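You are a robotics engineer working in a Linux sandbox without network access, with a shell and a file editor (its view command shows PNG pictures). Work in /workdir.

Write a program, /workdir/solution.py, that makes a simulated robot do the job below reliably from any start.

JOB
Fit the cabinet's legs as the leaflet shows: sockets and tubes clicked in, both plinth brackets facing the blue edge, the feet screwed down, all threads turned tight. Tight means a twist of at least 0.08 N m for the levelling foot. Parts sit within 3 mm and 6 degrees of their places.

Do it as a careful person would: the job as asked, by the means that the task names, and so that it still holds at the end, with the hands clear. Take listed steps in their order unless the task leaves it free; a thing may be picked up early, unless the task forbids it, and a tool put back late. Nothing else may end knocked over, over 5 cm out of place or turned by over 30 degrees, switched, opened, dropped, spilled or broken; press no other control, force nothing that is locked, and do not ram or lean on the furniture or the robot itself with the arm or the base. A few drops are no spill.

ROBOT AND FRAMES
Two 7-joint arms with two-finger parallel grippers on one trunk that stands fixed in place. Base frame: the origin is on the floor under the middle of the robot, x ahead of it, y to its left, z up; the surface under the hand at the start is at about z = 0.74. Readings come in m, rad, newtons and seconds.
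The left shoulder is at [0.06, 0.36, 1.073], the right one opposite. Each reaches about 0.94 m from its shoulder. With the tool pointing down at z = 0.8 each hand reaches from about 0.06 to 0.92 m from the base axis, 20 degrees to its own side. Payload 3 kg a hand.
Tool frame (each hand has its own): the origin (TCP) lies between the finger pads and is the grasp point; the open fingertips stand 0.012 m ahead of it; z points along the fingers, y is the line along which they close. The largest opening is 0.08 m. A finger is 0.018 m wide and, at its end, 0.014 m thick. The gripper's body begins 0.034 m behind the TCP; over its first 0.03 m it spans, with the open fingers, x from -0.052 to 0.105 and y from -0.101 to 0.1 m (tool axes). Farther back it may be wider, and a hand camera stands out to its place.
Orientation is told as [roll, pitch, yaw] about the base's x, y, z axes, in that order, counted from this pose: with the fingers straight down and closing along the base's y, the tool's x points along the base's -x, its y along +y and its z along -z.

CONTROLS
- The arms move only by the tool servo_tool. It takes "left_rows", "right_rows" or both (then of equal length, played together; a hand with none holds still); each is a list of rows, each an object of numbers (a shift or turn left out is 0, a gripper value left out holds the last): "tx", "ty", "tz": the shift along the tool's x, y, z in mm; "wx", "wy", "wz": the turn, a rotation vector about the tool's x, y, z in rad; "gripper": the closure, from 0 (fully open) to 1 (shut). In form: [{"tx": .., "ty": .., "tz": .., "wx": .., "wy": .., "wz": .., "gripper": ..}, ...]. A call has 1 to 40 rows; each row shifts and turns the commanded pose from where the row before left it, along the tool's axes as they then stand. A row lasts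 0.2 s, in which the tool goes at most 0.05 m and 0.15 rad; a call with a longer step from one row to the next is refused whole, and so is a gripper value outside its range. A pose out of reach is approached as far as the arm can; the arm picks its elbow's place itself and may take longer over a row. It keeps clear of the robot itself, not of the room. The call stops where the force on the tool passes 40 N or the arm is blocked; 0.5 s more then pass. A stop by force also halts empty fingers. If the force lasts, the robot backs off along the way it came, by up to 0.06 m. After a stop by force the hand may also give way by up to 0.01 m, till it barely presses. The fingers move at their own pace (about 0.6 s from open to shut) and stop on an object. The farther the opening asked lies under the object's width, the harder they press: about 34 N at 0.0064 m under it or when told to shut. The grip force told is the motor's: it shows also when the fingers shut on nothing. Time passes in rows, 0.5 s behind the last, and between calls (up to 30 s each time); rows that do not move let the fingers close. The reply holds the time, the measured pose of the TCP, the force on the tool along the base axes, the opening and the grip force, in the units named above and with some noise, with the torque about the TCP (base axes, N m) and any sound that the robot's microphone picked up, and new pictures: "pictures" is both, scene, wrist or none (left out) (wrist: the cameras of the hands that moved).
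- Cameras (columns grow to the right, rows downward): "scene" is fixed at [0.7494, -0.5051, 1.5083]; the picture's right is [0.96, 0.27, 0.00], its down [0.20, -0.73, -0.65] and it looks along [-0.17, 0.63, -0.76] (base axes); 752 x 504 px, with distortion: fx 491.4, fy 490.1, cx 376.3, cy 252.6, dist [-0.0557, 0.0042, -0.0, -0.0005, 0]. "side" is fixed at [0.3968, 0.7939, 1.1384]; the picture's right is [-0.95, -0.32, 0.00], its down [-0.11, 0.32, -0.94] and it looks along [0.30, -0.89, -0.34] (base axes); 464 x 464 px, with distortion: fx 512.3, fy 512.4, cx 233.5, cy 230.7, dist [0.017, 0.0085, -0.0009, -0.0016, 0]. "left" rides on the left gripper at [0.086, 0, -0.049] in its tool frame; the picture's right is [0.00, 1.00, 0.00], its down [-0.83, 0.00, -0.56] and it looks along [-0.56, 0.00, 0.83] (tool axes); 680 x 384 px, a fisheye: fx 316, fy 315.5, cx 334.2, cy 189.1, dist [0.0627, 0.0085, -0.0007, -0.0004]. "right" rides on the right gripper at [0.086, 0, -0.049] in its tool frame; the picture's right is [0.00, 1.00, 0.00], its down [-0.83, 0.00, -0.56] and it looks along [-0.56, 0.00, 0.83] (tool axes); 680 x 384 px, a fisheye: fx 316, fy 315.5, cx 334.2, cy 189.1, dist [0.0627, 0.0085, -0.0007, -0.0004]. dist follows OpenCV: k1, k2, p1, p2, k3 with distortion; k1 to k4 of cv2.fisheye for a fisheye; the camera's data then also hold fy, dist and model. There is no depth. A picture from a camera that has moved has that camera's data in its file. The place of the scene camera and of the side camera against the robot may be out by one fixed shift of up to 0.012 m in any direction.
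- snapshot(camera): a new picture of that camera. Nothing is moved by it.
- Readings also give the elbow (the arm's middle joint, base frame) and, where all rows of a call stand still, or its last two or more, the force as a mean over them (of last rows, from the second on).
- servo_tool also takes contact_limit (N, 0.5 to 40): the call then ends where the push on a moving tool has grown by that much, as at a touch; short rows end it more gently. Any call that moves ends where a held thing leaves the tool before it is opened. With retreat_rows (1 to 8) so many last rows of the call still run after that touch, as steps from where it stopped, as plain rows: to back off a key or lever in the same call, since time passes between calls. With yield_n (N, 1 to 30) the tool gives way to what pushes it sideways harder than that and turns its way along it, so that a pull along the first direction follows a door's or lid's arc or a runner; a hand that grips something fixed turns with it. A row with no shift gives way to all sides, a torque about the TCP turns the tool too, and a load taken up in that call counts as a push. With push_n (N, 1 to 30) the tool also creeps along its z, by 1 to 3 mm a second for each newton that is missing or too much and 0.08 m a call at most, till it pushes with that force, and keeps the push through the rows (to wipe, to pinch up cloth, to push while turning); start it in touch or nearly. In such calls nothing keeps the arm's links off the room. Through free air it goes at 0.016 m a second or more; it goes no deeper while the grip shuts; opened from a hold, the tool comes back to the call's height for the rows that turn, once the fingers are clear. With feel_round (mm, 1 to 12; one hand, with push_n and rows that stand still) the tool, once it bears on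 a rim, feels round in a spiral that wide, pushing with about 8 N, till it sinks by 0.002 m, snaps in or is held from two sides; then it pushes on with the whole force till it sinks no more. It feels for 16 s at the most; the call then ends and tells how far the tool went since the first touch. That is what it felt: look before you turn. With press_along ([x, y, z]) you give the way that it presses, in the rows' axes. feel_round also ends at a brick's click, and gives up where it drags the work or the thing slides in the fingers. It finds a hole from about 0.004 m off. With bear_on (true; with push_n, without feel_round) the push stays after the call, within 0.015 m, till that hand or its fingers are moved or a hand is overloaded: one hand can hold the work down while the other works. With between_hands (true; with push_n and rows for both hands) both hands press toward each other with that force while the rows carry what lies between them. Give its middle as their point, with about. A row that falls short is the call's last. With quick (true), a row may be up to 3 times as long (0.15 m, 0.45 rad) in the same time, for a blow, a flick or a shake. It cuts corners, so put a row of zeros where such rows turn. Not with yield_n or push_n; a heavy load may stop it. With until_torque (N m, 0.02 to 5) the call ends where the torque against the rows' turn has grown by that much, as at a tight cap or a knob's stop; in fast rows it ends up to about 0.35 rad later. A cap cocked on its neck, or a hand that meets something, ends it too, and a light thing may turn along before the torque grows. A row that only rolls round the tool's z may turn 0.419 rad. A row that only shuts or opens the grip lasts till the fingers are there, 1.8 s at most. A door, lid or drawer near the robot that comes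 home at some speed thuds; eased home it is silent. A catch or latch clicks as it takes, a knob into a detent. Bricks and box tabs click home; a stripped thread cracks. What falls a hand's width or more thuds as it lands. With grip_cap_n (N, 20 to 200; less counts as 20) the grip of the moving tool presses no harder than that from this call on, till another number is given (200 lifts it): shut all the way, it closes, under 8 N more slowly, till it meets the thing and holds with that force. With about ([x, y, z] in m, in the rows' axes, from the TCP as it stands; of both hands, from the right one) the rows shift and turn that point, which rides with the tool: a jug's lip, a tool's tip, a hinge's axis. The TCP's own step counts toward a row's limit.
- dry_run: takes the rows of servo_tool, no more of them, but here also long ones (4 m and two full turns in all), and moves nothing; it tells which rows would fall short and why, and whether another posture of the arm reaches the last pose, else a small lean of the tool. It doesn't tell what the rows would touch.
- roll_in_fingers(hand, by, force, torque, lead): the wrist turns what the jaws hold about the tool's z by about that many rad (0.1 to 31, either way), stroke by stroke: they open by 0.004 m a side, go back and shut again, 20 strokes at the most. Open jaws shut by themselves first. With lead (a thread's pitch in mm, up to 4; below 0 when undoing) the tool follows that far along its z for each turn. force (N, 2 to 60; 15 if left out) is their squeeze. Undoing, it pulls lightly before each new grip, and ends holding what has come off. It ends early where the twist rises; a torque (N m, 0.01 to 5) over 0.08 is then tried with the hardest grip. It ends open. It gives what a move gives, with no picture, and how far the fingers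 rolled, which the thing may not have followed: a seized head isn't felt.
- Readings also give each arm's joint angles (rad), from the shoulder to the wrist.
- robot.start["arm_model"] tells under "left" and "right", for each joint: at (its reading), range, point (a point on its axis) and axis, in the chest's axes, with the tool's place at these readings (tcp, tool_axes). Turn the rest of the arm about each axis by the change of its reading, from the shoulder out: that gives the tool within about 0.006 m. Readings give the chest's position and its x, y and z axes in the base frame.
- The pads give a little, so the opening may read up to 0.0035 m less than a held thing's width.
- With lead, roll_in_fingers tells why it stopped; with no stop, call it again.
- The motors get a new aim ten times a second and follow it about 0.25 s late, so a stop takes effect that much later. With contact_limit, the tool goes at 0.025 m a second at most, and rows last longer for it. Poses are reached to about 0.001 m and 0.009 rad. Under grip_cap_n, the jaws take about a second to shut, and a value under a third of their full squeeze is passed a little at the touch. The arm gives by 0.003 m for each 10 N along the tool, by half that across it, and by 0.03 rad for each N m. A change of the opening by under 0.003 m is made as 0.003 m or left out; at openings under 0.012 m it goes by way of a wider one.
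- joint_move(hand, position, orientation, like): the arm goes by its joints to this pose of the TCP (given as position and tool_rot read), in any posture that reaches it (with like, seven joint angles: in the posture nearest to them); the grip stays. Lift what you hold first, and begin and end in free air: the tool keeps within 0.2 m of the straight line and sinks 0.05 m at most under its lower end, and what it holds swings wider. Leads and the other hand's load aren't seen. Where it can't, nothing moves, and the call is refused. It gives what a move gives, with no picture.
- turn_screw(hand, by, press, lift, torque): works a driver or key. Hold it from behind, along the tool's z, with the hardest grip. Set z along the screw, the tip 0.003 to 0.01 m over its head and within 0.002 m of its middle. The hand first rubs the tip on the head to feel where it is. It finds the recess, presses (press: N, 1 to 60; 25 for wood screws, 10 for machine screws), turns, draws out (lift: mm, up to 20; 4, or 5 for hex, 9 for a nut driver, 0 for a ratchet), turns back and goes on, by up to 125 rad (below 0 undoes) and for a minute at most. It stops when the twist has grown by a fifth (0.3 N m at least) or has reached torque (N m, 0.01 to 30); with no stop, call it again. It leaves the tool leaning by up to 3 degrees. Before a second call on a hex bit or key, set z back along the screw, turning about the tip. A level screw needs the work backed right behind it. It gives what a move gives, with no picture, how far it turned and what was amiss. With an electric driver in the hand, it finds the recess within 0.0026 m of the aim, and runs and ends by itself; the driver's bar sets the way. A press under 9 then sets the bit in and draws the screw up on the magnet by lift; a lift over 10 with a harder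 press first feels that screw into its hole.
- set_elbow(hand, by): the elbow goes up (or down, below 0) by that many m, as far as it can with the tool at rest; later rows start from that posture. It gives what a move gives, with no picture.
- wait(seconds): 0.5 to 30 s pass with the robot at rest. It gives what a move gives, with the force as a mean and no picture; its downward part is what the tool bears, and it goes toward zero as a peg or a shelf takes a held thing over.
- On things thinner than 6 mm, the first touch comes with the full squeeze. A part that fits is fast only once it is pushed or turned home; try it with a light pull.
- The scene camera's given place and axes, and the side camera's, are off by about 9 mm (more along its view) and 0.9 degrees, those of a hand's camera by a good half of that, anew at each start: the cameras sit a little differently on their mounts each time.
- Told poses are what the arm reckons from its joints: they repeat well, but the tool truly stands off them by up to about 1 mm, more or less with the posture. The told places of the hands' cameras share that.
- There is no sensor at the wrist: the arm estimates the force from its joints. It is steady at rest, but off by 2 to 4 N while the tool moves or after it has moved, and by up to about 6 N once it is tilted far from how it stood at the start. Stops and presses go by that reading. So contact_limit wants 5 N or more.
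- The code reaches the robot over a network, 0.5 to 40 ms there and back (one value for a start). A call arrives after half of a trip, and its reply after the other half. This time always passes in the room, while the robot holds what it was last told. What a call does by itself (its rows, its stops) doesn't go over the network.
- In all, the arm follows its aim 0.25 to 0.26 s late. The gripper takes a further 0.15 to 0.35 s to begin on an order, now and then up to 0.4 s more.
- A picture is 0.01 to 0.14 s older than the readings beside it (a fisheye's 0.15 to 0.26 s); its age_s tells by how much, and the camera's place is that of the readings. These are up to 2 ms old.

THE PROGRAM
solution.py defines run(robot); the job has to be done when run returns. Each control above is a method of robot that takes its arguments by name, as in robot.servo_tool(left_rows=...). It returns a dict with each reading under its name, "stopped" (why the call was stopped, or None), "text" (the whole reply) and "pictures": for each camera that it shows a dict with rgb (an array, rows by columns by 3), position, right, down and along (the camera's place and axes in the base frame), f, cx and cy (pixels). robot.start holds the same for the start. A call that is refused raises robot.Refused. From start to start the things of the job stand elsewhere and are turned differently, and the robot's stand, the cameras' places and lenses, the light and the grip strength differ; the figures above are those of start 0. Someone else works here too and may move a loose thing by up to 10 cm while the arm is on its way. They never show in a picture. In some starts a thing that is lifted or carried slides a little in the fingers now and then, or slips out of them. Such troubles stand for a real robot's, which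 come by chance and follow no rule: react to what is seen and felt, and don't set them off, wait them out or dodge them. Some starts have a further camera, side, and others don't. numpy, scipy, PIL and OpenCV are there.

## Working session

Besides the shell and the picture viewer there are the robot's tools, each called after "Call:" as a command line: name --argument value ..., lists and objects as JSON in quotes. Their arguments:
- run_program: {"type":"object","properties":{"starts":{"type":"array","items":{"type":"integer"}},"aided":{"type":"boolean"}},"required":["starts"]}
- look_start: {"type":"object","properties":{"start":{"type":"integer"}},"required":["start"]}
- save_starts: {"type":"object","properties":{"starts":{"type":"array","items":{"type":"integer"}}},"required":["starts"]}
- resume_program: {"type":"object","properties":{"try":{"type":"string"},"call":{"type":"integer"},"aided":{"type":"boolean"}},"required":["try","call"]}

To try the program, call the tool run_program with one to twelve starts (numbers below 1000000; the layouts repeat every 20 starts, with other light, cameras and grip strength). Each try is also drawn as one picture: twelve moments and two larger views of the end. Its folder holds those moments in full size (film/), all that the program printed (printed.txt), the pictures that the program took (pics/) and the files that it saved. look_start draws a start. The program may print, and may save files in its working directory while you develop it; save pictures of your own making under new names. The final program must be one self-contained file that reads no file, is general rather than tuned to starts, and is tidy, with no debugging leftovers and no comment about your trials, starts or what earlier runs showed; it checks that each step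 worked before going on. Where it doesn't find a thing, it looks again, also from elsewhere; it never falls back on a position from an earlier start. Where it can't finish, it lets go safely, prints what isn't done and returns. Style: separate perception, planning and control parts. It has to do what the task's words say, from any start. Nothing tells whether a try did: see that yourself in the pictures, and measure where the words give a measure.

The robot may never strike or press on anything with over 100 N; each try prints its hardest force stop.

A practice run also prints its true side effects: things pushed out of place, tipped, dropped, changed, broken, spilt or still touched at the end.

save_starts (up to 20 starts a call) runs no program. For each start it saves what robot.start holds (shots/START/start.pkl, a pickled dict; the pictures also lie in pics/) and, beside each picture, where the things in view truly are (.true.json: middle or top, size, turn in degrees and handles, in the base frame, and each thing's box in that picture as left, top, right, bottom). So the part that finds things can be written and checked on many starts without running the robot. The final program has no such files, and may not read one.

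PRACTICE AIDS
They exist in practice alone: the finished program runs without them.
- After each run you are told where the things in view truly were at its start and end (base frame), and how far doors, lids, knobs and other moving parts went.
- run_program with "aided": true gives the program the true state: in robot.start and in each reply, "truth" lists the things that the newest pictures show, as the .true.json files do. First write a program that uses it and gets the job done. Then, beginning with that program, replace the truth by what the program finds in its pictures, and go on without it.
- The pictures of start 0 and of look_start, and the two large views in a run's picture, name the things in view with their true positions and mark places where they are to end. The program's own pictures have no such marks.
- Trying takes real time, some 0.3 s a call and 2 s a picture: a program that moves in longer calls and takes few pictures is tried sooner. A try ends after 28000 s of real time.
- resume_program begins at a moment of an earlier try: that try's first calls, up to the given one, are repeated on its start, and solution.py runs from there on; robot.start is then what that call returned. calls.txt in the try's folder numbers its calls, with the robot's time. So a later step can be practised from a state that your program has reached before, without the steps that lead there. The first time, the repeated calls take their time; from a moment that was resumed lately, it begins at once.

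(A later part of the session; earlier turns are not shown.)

```bash
cd /workdir && wc -l src/* dev/debug.py && cat build.sh && cat src/1_models.py
```

```text
  273 src/1_models.py
  250 src/2_perception.py
  117 src/3_search.py
  258 src/4_planning.py
  164 src/5_control.py
  339 src/6_job.py
   75 dev/debug.py
 1476 total
#!/bin/bash
# build.sh [extra files]: assemble solution.py from src/
cd /workdir; cat src/[1-9]_*.py "$@" > solution.py; python3 -m py_compile solution.py && wc -l solution.py
"""Fits four legs (socket, tube, plinth bracket, levelling foot) to a cabinet's floor panel.

Sections: models, perception, planning, control, the job. Lengths are in m, angles in rad.
"""
from dataclasses import dataclass, field
from functools import cached_property, lru_cache
from itertools import combinations, product

import cv2
import numpy as np
from scipy import ndimage
from scipy.optimize import least_squares
from scipy.spatial.transform import Rotation

# ======================================================================================
# Models: poses, solids, the parts and the hand
# ======================================================================================

X, Y, Z = np.eye(3)
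DOWN = np.diag([-1.0, 1.0, -1.0])  # tool axes with the fingers straight down


class Setback(Exception):
    """A step did not go as planned; look again and try anew."""


def turn(vector):
    return Rotation.from_rotvec(vector).as_matrix()


def unit(v):
    return v / (np.linalg.norm(v, axis=-1, keepdims=True) + 1e-12)


def wrap(angle):
    return (angle + np.pi) % (2 * np.pi) - np.pi


def heading(v):
    return np.arctan2(v[1], v[0])


def apart(a, b):
    """Horizontal distance of two points."""
    return float(np.hypot(a[0] - b[0], a[1] - b[1]))


def swing(a, b):
    """The least rotation that takes direction a to direction b."""
    axis = np.cross(a, b)
    return turn(unit(axis) * np.arctan2(np.linalg.norm(axis), a @ b))


@dataclass(frozen=True, eq=False)
class Pose:
    p: np.ndarray
    R: np.ndarray = field(default_factory=lambda: np.eye(3))

    def __call__(self, points):
        return points @ self.R.T + self.p

    def __matmul__(self, other):
        return Pose(self(other.p), self.R @ other.R)

    def local(self, points):
        return (points - self.p) @ self.R

    def inverse(self):
        return Pose(-self.p @ self.R, self.R.T)

    def shifted(self, by):
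        return Pose(self.p + by, self.R)

    def turned(self, rotation, about):
        return Pose(about + rotation @ (self.p - about), rotation @ self.R)

    @property
    def axis(self):
        return self.R[:, 2]

    @property
    def tilt(self):
        return float(np.arccos(np.clip(self.R[2, 2], -1, 1)))


def slab_span(origin, rays, low, high):
    """Ray lengths at which rays enter and leave the space between two planes."""
    rays = np.where(np.abs(rays) < 1e-9, 1e-9, rays)
    a, b = (low - origin) / rays, (high - origin) / rays
    return np.minimum(a, b), np.maximum(a, b)


def pipe_span(origin, rays, radius):
    """Ray lengths at which rays enter and leave an endless cylinder about z."""
    a = (rays[:, :2] ** 2).sum(1) + 1e-12
    b = rays[:, :2] @ origin[:2] / a
    square = b * b - (origin[:2] @ origin[:2] - radius ** 2) / a
    root = np.where(square > 0, np.sqrt(np.abs(square)), -np.inf)
    return -b - root, -b + root


@dataclass(frozen=True)
class Drum:
    """A cylinder about z, hollow if it has a bore."""
    low: float
    high: float
    radius: float
    bore: float = 0.0

    def cast(self, origin, rays):
        slab, pipe = slab_span(origin[2], rays[:, 2], self.low, self.high), pipe_span(origin, rays, self.radius)
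        enter, leave = np.maximum(slab[0], pipe[0]), np.minimum(slab[1], pipe[1])
        if self.bore:
            hollow = pipe_span(origin, rays, self.bore)
            enter = np.where((hollow[0] < enter) & (enter < hollow[1]), hollow[1], enter)
        return np.where((enter <= leave) & (enter > 0), enter, np.inf)

    def distance(self, points):
        r = np.hypot(points[..., 0], points[..., 1])
        out = np.maximum(r - self.radius, self.bore - r) if self.bore else r - self.radius
        along = np.maximum(self.low - points[..., 2], points[..., 2] - self.high)
        return np.hypot(np.maximum(out, 0), np.maximum(along, 0)) + np.minimum(np.maximum(out, along), 0)

    def _round(self, radius, step):
        angles = np.linspace(0, 2 * np.pi, max(8, int(2 * np.pi * radius / step)), endpoint=False)
        return np.stack([np.cos(angles), np.sin(angles), 0 * angles], 1)

    def edges(self, eye, step):
        """Points and tangents of the rims and of the side lines as seen from the eye."""
        for radius, z in product({self.radius, self.bore} - {0.0}, {self.low, self.high}):
            out = self._round(radius, min(step, radius / 5))
            yield radius * out + z * Z, np.cross(Z, out)
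        heights = np.arange(self.low + step / 2, self.high, step)[:, None]
        spread = np.arccos(min(1.0, self.radius / (np.hypot(*eye[:2]) + 1e-9)))
        for angle in heading(eye) + np.array([-spread, spread]):
            yield self.radius * turn(angle * Z)[:, 0] + heights * Z, np.tile(Z, (len(heights), 1))

    def corners(self):
        return np.array(list(product(*[(-self.radius, self.radius)] * 2, (self.low, self.high))))

    def skin(self, step):
        heights = np.linspace(self.low, self.high, 2 + int((self.high - self.low) / step))
        return np.vstack([self.radius * self._round(self.radius, step) + z * Z for z in heights])


class Box:
    def __init__(self, x, y, z):
        self.low, self.high = np.sort([x, y, z], axis=1).T

    def cast(self, origin, rays):
        enter, leave = slab_span(origin, rays, self.low, self.high)
        enter, leave = enter.max(1), leave.min(1)
        return np.where((enter <= leave) & (enter > 0), enter, np.inf)

    def distance(self, points):
        out = np.maximum(self.low - points, points - self.high)
        return np.linalg.norm(np.maximum(out, 0), axis=-1) + np.minimum(out.max(-1), 0)

    def edges(self, eye, step):
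        for k in range(3):
            marks = np.arange(step / 2, self.high[k] - self.low[k], step)[:, None]
            for corner in self.corners():
                if corner[k] == self.low[k]:
                    yield corner + marks * np.eye(3)[k], np.tile(np.eye(3)[k], (len(marks), 1))

    def corners(self):
        return np.array(list(product(*zip(self.low, self.high))))

    def skin(self, step):
        grid = np.array(list(product(*[np.linspace(a, b, 2 + int((b - a) / step))
                                       for a, b in zip(self.low, self.high)])))
        return grid[self.distance(grid) > -1e-6]


@dataclass(frozen=True)
class Hold:
    """A place to grip a part, in its own frame."""
    point: tuple
    width: float
    depth: float = 0.003   # how far ahead of the TCP that point lies
    rolls: tuple = ()      # the turns about the part's axis that suit; any if none are given


@dataclass(frozen=True, eq=False)
class Shape:
    """A kind of thing. Its origin is the middle of its lower end as fitted, z its axis."""
    name: str
    solids: tuple
    length: float = 0.0
    seat: float = 0.0      # height of the origin over the panel when fitted
    mouth: float = 0.0     # height over the panel of the rim that it has to pass
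    entry: float = 0.0     # how far past that rim it is led before it may be let go
    holds: tuple = ()      # the usual one first
    rests: tuple = ()      # tilts at which it may be let go on a flat top
    pale: bool = False     # light grey, else dark grey
    round: bool = True

    def cast(self, origin, rays):
        return np.min([solid.cast(origin, rays) for solid in self.solids], axis=0)

    def distance(self, points):
        return np.min([solid.distance(points) for solid in self.solids], axis=0)

    @cached_property
    def skin(self):
        return np.vstack([solid.skin(0.008) for solid in self.solids])

    @cached_property
    def corners(self):
        return np.vstack([solid.corners() for solid in self.solids])


HOLE = Shape("hole", (Drum(-0.0001, 0.0, 0.0075),))
SOCKET = Shape("socket", (Drum(0.0, 0.012, 0.007), Drum(0.012, 0.017, 0.029), Drum(0.017, 0.047, 0.020, 0.0162)),
               length=0.047, seat=-0.012, mouth=0.0, entry=0.003, rests=(0.5, 0.8, 1.86, 2.1),
               holds=(Hold((0, 0, 0.032), 0.040), Hold((0, 0, 0.0145), 0.058)))
TUBE = Shape("tube", (Drum(0.0, 0.100, 0.016, 0.0113),),
             length=0.100, seat=0.005, mouth=0.035, entry=0.007, rests=(0.0, np.pi / 2),
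             holds=(Hold((0, 0, 0.076), 0.032), Hold((0, 0, 0.050), 0.032)))
BRACKET = Shape("bracket", (Drum(0.0, 0.016, 0.0204, 0.0165), Box((0.0195, 0.0244), (-0.022, 0.022), (0.0, 0.024))),
                length=0.024, seat=0.035, mouth=0.105, entry=0.010, rests=(0.0, 0.3, 0.6, np.pi / 2, 1.85),
                holds=(Hold((0, 0, 0.010), 0.041, 0.010, (0, np.pi)),
                       Hold((0.002, 0, 0.010), 0.045, 0.008, (-np.pi / 2, np.pi / 2)),
                       Hold((0.022, 0, 0.015), 0.044, 0.007, (0, np.pi))), pale=True, round=False)
FOOT = Shape("foot", (Drum(0.0, 0.035, 0.0105), Drum(0.035, 0.063, 0.016), Drum(0.063, 0.0765, 0.0274)),
             length=0.0765, seat=0.070, mouth=0.105, entry=0.010, rests=(1.31, 1.6, 1.85),
             holds=(Hold((0, 0, 0.069), 0.056, 0.001), Hold((0, 0, 0.046), 0.032)))
KIT = {SOCKET: 4, TUBE: 4, BRACKET: 2, FOOT: 4}  # in the leaflet's order

# The panel's origin is the middle of its top; its x axis points to the blue edge.
PANEL_HALF = np.array([0.14, 0.15])
HOLES = np.array([[x, y, 0.0] for x in (0.09, -0.09) for y in (0.10, -0.10)])
PANEL_THICKNESS = 0.018
TABLE_TOP = 0.74
THREAD_PITCH_MM = 4.0
THREAD_LENGTH = 0.012

WIDEST = 0.08
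PALM = (Box((-0.033, 0.033), (-0.103, 0.103), (-0.11, -0.034)),
        Box((-0.055, 0.0), (-0.02, 0.02), (-0.085, -0.041)),
        Box((0.0, 0.108), (-0.018, 0.018), (-0.10, -0.045)),
        Box((-0.05, 0.05), (-0.10, 0.10), (-0.16, -0.11)),
        Box((-0.05, 0.05), (-0.05, 0.05), (-0.27, -0.16)))


def fingers(gap):
    """The fingers' boxes in the tool frame at this opening."""
    steps = ((0.0, 0.014, -0.004, 0.012), (0.005, 0.022, -0.016, -0.004), (0.010, 0.027, -0.034, -0.016))
    return tuple(Box((-0.010, 0.010), (side * (gap / 2 + inner), side * (gap / 2 + outer)), (back, front))
                 for side in (-1, 1) for inner, outer, back, front in steps)


@dataclass(eq=False)
class Part:
    shape: Shape
    pose: Pose

    @property
    def middle(self):
        return self.pose(self.shape.length / 2 * Z)

    @property
    def points(self):
        return self.pose(self.shape.skin)

    def cast(self, eye, rays):
        return self.shape.cast(self.pose.local(eye), rays @ self.pose.R)

    def distance(self, points):
        return self.shape.distance(self.pose.local(points))

    def at(self, pose):
        return Part(self.shape, pose)
```

```bash
cd /workdir && cat src/2_perception.py src/3_search.py
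```

```text
# ======================================================================================
# Perception: the hand cameras, the panel and the poses of parts
# ======================================================================================

class View:
    """A hand camera's picture with its lens, its pose and the fingers that show in it."""

    def __init__(self, picture, tool, gap, correction):
        u, _, vt = np.linalg.svd(np.array([picture[k] for k in ("right", "down", "along")], float).T)
        self.told = Pose(np.array(picture["position"], float), u @ vt)
        self.pose = self.told @ correction
        self.tool = tool
        self.fingers = Part(Shape("fingers", fingers(gap - 0.004) + fingers(gap + 0.004)), tool)
        self.focal = np.array([picture["f"], picture.get("fy", picture["f"])])
        self.centre = np.array([picture["cx"], picture["cy"]])
        self.bend = [float(k) for k in picture["dist"][:4]]
        self.raw = np.asarray(picture["rgb"])[..., :3]
        self.size = np.array(self.raw.shape[1::-1])

    def shift(self, by):
        self.told, self.pose, self.tool = (pose.shifted(by) for pose in (self.told, self.pose, self.tool))
        self.fingers.pose = self.tool

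    def _stretch(self, angle):
        k, square = self.bend, angle * angle
        return 1 + square * (k[0] + square * (k[1] + square * (k[2] + square * k[3])))

    def project(self, points, pose=None):
        q = (pose or self.pose).local(points)
        off = np.sqrt(q[..., 0] ** 2 + q[..., 1] ** 2) + 1e-9
        angle = np.minimum(np.arctan2(off, q[..., 2]), 1.6)
        return q[..., :2] * (angle * self._stretch(angle) / off)[..., None] * self.focal + self.centre

    def rays(self, pixels):
        flat = (pixels - self.centre) / self.focal
        off = np.linalg.norm(flat, axis=-1, keepdims=True) + 1e-9
        angle = off
        for _ in range(6):
            angle = off / self._stretch(angle)
        return np.concatenate([flat / off * np.sin(angle), np.cos(angle)], -1) @ self.pose.R.T

    def on_level(self, pixels, z):
        rays = self.rays(pixels)
        return self.pose.p + rays * ((z - self.pose.p[2]) / np.minimum(rays[..., 2:], -1e-3))

    def shows(self, pixels, border=3):
        return ((pixels >= border) & (pixels < self.size - border - 1)).all(-1)

    def cover(self, parts, grow=0):
        """Mask of the pixels that these parts take up."""
        mask = np.zeros(self.raw.shape[:2], np.uint8)
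        for part in parts:
            for solid in part.shape.solids:
                pixels = self.project(part.pose(solid.skin(0.012)))
                if self.shows(pixels).any():
                    cv2.fillConvexPoly(mask, cv2.convexHull(np.round(pixels).astype(np.int32)), 1)
        return cv2.dilate(mask, np.ones((2 * grow + 1,) * 2, np.uint8)) > 0

    @cached_property
    def rgb(self):
        """The picture, lightly smoothed, with white at about 1."""
        smooth = cv2.GaussianBlur(self.raw.astype(np.float32), (0, 0), 0.7)
        return smooth / max(float(np.percentile(smooth[..., 1], 97)), 60.0)

    def channel(self, shape):
        """The colour in which a shape stands out best against wood."""
        return self.rgb[..., 2] if shape.pale else 0.7 * self.rgb[..., 0] + 0.3 * self.rgb[..., 1]


def sample(image, pixels):
    return ndimage.map_coordinates(image, [pixels[..., 1], pixels[..., 0]], order=1, mode="nearest")


def ramp(value, zero, one):
    return np.clip((value - zero) / (one - zero), 0, 1)


# ---- the panel and the cameras' mounts ----

def dark_spots(view):
    """Middles of the small dark spots that have white all round."""
    light = view.rgb.min(2)
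    around = cv2.morphologyEx(light, cv2.MORPH_CLOSE, np.ones((41, 41), np.uint8))
    depth = ramp(light / (around + 1e-3), 0.8, 0.55)
    labels, _ = ndimage.label((depth > 0.5) & (around > 0.55))
    spots = []
    for index, (rows, cols) in enumerate(ndimage.find_objects(labels), 1):
        if min(rows.start, cols.start) < 8 or max(rows.stop - rows.start, cols.stop - cols.start) > 40:
            continue
        patch = slice(rows.start - 8, rows.stop + 8), slice(cols.start - 8, cols.stop + 8)
        away = ndimage.distance_transform_edt(labels[patch] != index)
        rim = (light[patch] / around[patch])[(away > 4) & (away < 8)]
        if (away == 0).sum() >= 12 and rim.size and rim.min() > 0.78:
            row, col = ndimage.center_of_mass(depth[patch] * (away < 3))
            spots.append((patch[1].start + col, patch[0].start + row))
    return np.array(spots).reshape(-1, 2)


def blue_edge_score(view, panel):
    """How blue the panel's +x edge would be in this view."""
    strip = np.array([[[x, y, 0.0] for x in np.arange(0.115, 0.155, 0.003)] for y in np.linspace(-0.1, 0.1, 9)])
    pixels = view.project(panel(strip))
    blue = sample(view.rgb[..., 2] - view.rgb[..., 0], pixels) * view.shows(pixels)
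    return float(np.median(blue.max(1)))


def find_panel(view):
    """The panel's pose from its four holes and its blue edge, or None."""
    spots = dark_spots(view)
    rough = view.on_level(spots, TABLE_TOP + 2 * PANEL_THICKNESS)
    near = [i for i in range(len(spots)) if apart(rough[i], view.pose.p) < 0.7][:16]
    best, least = None, 1.5
    for four in map(list, combinations(near, 4)):
        middle = rough[four].mean(0)
        if np.abs(np.linalg.norm(rough[four] - middle, axis=1) / np.linalg.norm(HOLES[0]) - 1).max() > 0.25:
            continue
        for corner in rough[four]:
            guess = Pose(middle, turn((heading(corner - middle) - heading(HOLES[0])) * Z))
            seen = spots[four][np.linalg.norm(guess(HOLES)[:, None] - rough[four], axis=2).argmin(1)]
            fit = least_squares(lambda v: (view.project(Pose(v[:3], turn(v[3] * Z))(HOLES)) - seen).ravel(),
                                np.r_[middle, heading(guess.R[:, 0])], x_scale=0.01)
            panel, error = Pose(fit.x[:3], turn(fit.x[3] * Z)), np.sqrt(np.mean(fit.fun ** 2))
            if error < least and blue_edge_score(view, panel) > 0.12:
                best, least = panel, error
    return best


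def calibrate(views, panel):
    """Fit a camera's error on its mount and the panel's pose to the holes in several views."""
    spots = [dark_spots(view) for view in views]

    def unpack(v):
        return Pose(v[:3], turn(v[3:6])), Pose(panel.p + v[6:9], turn(v[9] * Z) @ panel.R)

    def misses(v):
        correction, moved = unpack(v)
        for view, seen in zip(views, spots):
            for pixel in view.project(moved(HOLES), view.told @ correction) if len(seen) else ():
                yield min(seen - pixel, key=np.linalg.norm)

    spread = np.array([0.006] * 3 + [0.01] * 3 + [0.03] * 3 + [0.1])
    v = np.zeros(10)
    for gate in (35, 6, 2.5):
        used = np.linalg.norm(list(misses(v)), axis=1) < gate
        v = least_squares(lambda v: np.r_[np.array(list(misses(v)))[used].ravel(), 0.4 * v / spread],
                          v, x_scale=spread, loss="soft_l1", f_scale=gate / 4).x
    if used.sum() < 12:
        raise Setback("too few holes seen to calibrate the camera")
    correction, panel = unpack(v)
    for view in views:
        view.pose = view.told @ correction
    return correction, panel


# ---- fitting a shape's edges to pictures ----

def contour(part, view, others):
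    """The edges of a part that should show in a view.

    Gives their points (part's frame), their pixels, their normals in the picture and the
    sign of the step in brightness along each normal (0 where it may be either).
    """
    eye = view.pose.p
    step = 4 * np.linalg.norm(part.middle - eye) / view.focal[0]
    lines = [line for solid in part.shape.solids for line in solid.edges(part.pose.local(eye), step)]
    points, tangents = (np.vstack(column) for column in zip(*lines))
    pixels = view.project(part.pose(points))
    along = unit(view.project(part.pose(points + 1e-4 * tangents)) - pixels)
    normals = along[:, ::-1] * (1, -1)
    depth = np.linalg.norm(part.pose(points) - eye, axis=1)
    others = [o for o in others + [view.fingers] if o is not part]
    keep, hits, shades = view.shows(pixels, 6), [], []
    for side in (-1, 1):
        rays = view.rays(pixels + 0.25 * side * normals)
        hit = part.cast(eye, rays)
        upward = part.distance(eye + rays * np.minimum(hit, 9)[:, None] + 1e-5 * Z) / 1e-5
        hits.append(hit)
        shades.append(np.where(hit < 9, np.clip(upward, 0, 1), 0.5 if part.shape.pale else 2.0))
    contrast = shades[1] - shades[0]
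    keep &= (np.abs(np.minimum(*hits) - depth) < 0.006) & (np.abs(contrast) > 0.45)
    outline = np.maximum(*hits) > 9
    for side, hit in zip((-1, 1), hits):
        rays = view.rays(pixels[keep] + 3 * side * normals[keep])
        blocked = np.zeros(len(rays), bool)
        for other in others:
            reach = other.cast(eye, rays)
            blocked |= reach < depth[keep] - 0.005
            if other.shape.length and other.shape.pale == part.shape.pale or other is view.fingers:
                blocked |= (reach < 9) & (hit[keep] > 9)
        keep[keep] = ~blocked
    signs = np.sign(contrast) * ~(part.shape.pale & outline & (np.maximum(*shades) < 0.7))
    return points[keep], pixels[keep], normals[keep], signs[keep], outline[keep]


def nearest_edges(image, pixels, normals, signs, window):
    """For each pixel, the offset along its normal of the best edge, and that edge's strength."""
    offsets = np.arange(-window - 1, window + 1.01, 0.5)
    lines = pixels[:, None] + offsets[:, None] * normals[:, None]
    sideways = (normals[:, ::-1] * (1, -1))[:, None]
    profile = sum(sample(image, lines + k * sideways) for k in (-1, 0, 1)) / 3
    slope = profile[:, 2:] - profile[:, :-2]
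    slope = np.where(signs[:, None] == 0, np.abs(slope), slope * signs[:, None])
    before, at, after = slope[:, :-2], slope[:, 1:-1], slope[:, 2:]
    strength = np.where((at >= before) & (at > after), at / (profile[:, 2:-2] + 0.15), 0)
    best = (np.sqrt(np.maximum(strength, 0)) * np.exp(-0.5 * (offsets[2:-2] / window) ** 2)).argmax(1)
    pick = np.arange(len(pixels)), best
    nudge = 0.25 * (before[pick] - after[pick]) / np.minimum(before[pick] - 2 * at[pick] + after[pick], -1e-6)
    return offsets[2:-2][best] + np.clip(nudge, -0.25, 0.25), strength[pick]


def refine(part, views, others, spread, axes=np.eye(3), pivot=None, windows=(6, 3, 2)):
    """Move a part so that its edges meet those in the pictures.

    spread tells how far it may be off along and about the axes. Gives the pose and the
    share of its outline that the pictures bear out.
    """
    spread, pivot = np.array(spread, float), part.middle if pivot is None else pivot
    others = [other for other in others if other is not part]
    images = [view.channel(part.shape) for view in views]

    def moved(v):
        return part.pose.turned(turn(axes @ (v * spread)[3:]), pivot).shifted(axes @ (v * spread)[:3])

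    def misfit(v):
        pose = moved(v)
        return np.concatenate([((view.project(pose(points)) - found) * normals).sum(1)
                               for view, points, found, normals in marks])

    v = np.zeros(6)
    for window in windows:
        marks, strengths, counts = [], [], []
        for view, image in zip(views, images):
            points, pixels, normals, signs, outline = contour(part.at(moved(v)), view, others)
            offsets, strength = nearest_edges(image, pixels, normals, signs, window)
            marks.append((view, points, pixels + offsets[:, None] * normals, normals))
            strengths.append(strength)
            counts.append(outline | part.shape.pale)
        strength, counts = np.concatenate(strengths), np.concatenate(counts)
        trust = ramp(strength, 0.02, 0.12)
        if (trust > 0).sum() < 12:
            return part.pose, 0.0
        for _ in range(3):
            error = misfit(v)
            slopes = np.stack([(misfit(v + 1e-3 * d) - error) / 1e-3 for d in np.eye(6)], 1)
            weighted = slopes.T * (trust / (1 + (3 * error / window) ** 2))
            v = v - np.linalg.solve(weighted @ slopes + np.eye(6), weighted @ error + v)
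    met = (np.abs(misfit(v)) < 1.3) & (strength > 0.03)
    return moved(v), float(met[counts].sum() / max(counts.sum(), 20))


# ---- searching for parts ----

def evidence(view, pale):
    """Per pixel, from 0 to 1, how much it looks like a dark part, or like a pale part's lit edge."""
    red, green, blue = np.moveaxis(cv2.GaussianBlur(view.rgb, (0, 0), 0.8), 2, 0)
    warmth = np.log((red + 0.03) / (blue + 0.03))
    middling = (green > 0.3) & (green < 0.85)
    warmth -= np.percentile(warmth[middling], 75) if middling.any() else 0.6
    if pale:
        rise = blue - cv2.erode(blue, np.ones((7, 7), np.uint8))
        return ramp(warmth, -0.17, -0.30) * ramp(green, 0.42, 0.55) * ramp(rise, 0.06, 0.16)
    limit = np.interp(green, (0.05, 0.1, 0.2, 0.3, 0.52, 0.62), (0.5, 0.15, -0.08, -0.25, -0.36, -0.9))
    return ramp(limit - warmth, -0.06, 0.06) * ramp(warmth, -1.0, -0.8)


class Volume:
    """A grid round a place: how well all views agree that each cell holds an unknown part."""
    CELL = 0.003

    def __init__(self, views, known, centre, pale):
        self.low = np.array([centre[0] - 0.25, centre[1] - 0.25, TABLE_TOP - 0.015])
        size = np.ceil(np.array([0.5, 0.5, 0.24]) / self.CELL).astype(int)
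        cells = self.low + self.CELL * np.moveaxis(np.indices(size), 0, -1).reshape(size[0], -1, 3)
        total, seen = np.full(cells.shape[:2], 0.2, np.float32), np.ones(cells.shape[:2], np.float32)
        for view in views:
            free = (~view.cover(known + [view.fingers], 2)).astype(np.float32)
            layers = np.dstack([evidence(view, pale).astype(np.float32) * free, free])
            looked = cv2.remap(layers, view.project(cells).astype(np.float32), None, cv2.INTER_LINEAR)
            total += looked[..., 0]
            seen += looked[..., 1]
        self.sharp = ((total / np.maximum(seen, 3.5)) ** 2).reshape(size)
        self.soft = ndimage.gaussian_filter(self.sharp, 0.004 / self.CELL)

    def at(self, points, sharp):
        index = np.round((points - self.low) / self.CELL).astype(int)
        flat = np.ravel_multi_index(np.moveaxis(index, -1, 0), self.sharp.shape, mode="clip")
        return (self.sharp if sharp else self.soft).ravel()[flat]

    def lumps(self, most):
        """Middles of part-sized lumps, the clearest first."""
        coarse, cell = self.soft[::2, ::2, ::2], 2 * self.CELL
        lump = ndimage.gaussian_filter(coarse, 0.010 / cell) - ndimage.gaussian_filter(coarse, 0.025 / cell)
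        lump[..., :4] = 0
        peaks = np.argwhere((lump == ndimage.maximum_filter(lump, 7)) & (lump > 0.01))
        return self.low + cell * peaks[np.argsort(-lump[tuple(peaks.T)])[:most]]


def probes(shape):
    """Points about the shape's middle where a volume should be full, and where it should be empty."""
    chance = np.random.default_rng(0)
    if shape.pale:
        full = np.vstack([points for solid in shape.solids for points, _ in solid.edges(Z, 0.004)])
        around = full + 0.008 * unit(chance.normal(size=full.shape))
    else:
        full = shape.skin[np.abs(shape.distance(shape.skin)) < 1e-4]
        full = full - 0.002 * unit(full * (1, 1, 0))
        around = np.vstack([full + 0.010 * unit(full * (1, 1, 0)), full + 0.008 * Z, full - 0.008 * Z])
    around = around[shape.distance(around) > 0.005]
    return [chance.permutation(points)[:count] - shape.length / 2 * Z for points, count in ((full, 110), (around, 60))]


def swarm(shape, volume, centre, axis, play):
    """The pose near a place, with its axis within play of the given one, that best fills the volume."""
    chance, (full, empty) = np.random.default_rng(1), probes(shape)
    count, kept = (2400, 60) if shape.pale else (600, 30)

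    def jolt(size):
        return turn(chance.normal(size=(count, 3)) * size)

    middles = centre + chance.uniform(-0.03, 0.03, (count, 3))
    turns = jolt(play) @ swing(Z, axis) @ turn(chance.uniform(-np.pi, np.pi, (count, 1)) * Z)
    for stage, stride in enumerate(0.009 * 0.72 ** np.arange(8)):
        arms = [points @ turns.transpose(0, 2, 1) for points in (full, empty)]
        filled, beside = (volume.at(middles[:, None] + arm, stage > 3) for arm in arms)
        heights = arms[0][..., 2] - arms[0][..., 2].min(1, keepdims=True)
        weights = (heights > 0.012) + 1e-3 if shape.pale else np.ones_like(heights)
        scores = (filled * weights).sum(1) / weights.sum(1) - 0.6 * beside.mean(1)
        scores[middles[:, 2] + arms[0][..., 2].min(1) < TABLE_TOP - 0.008] = -1
        order = np.argsort(-scores)[:kept]
        best = Pose(middles[order[0]], turns[order[0]]) @ Pose(-shape.length / 2 * Z), scores[order[0]]
        parents = np.resize(order, count)
        middles = middles[parents] + chance.normal(size=(count, 3)) * stride
        turns = jolt(stride * 40 * np.array([play > 0, play > 0, 1])) @ turns[parents]
    return best


def look_for(shape, volume, centre, views, others, fallen):
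    """The best fit of a shape to a lump, standing or in any pose, with the share of outline borne out."""
    axes = [unit(np.array(v, float)) for v in product((-1, 0, 1), repeat=3) if sum(map(abs, v)) in (1, 3)]
    guesses = [swarm(shape, volume, centre, axis, 0.35 * fallen) for axis in (axes if fallen else [Z])]
    guesses.sort(key=lambda guess: -guess[1])
    spread = [0.01] * 3 + [0.2 * fallen] * 2 + [0.2]
    fits = [refine(Part(shape, pose), views, others, spread, windows=(8, 5, 3, 2))
            for pose, score in guesses[:5] if score > 0.05]
    pose, support = max(fits, key=lambda fit: fit[1], default=(None, 0.0))
    return Part(shape, pose), support


def find_parts(views, known, furniture, wanted, centre):
    """Parts near a place beyond the known ones; wanted tells how many of each shape are missing."""
    found, wanted = [], dict(wanted)
    for fallen, pale in product((False, True), (False, True)):
        if not any(count for shape, count in wanted.items() if shape.pale == pale):
            continue
        volume = Volume(views, known + found, centre, pale)
        for lump in volume.lumps(4 if fallen else 24):
            if any(part.distance(lump) < 0.010 or np.linalg.norm(part.middle - lump) < 0.02 for part in found):
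                continue
            fits = [look_for(shape, volume, lump, views, known + found + furniture, fallen)
                    for shape, count in wanted.items() if count and shape.pale == pale]
            part, support = max(fits, key=lambda fit: fit[1], default=(None, 0.0))
            if support > 0.55 and all(other.distance(part.points).min() > -0.004 for other in known + found):
                found.append(part)
                wanted[part.shape] -= 1
    return found
```

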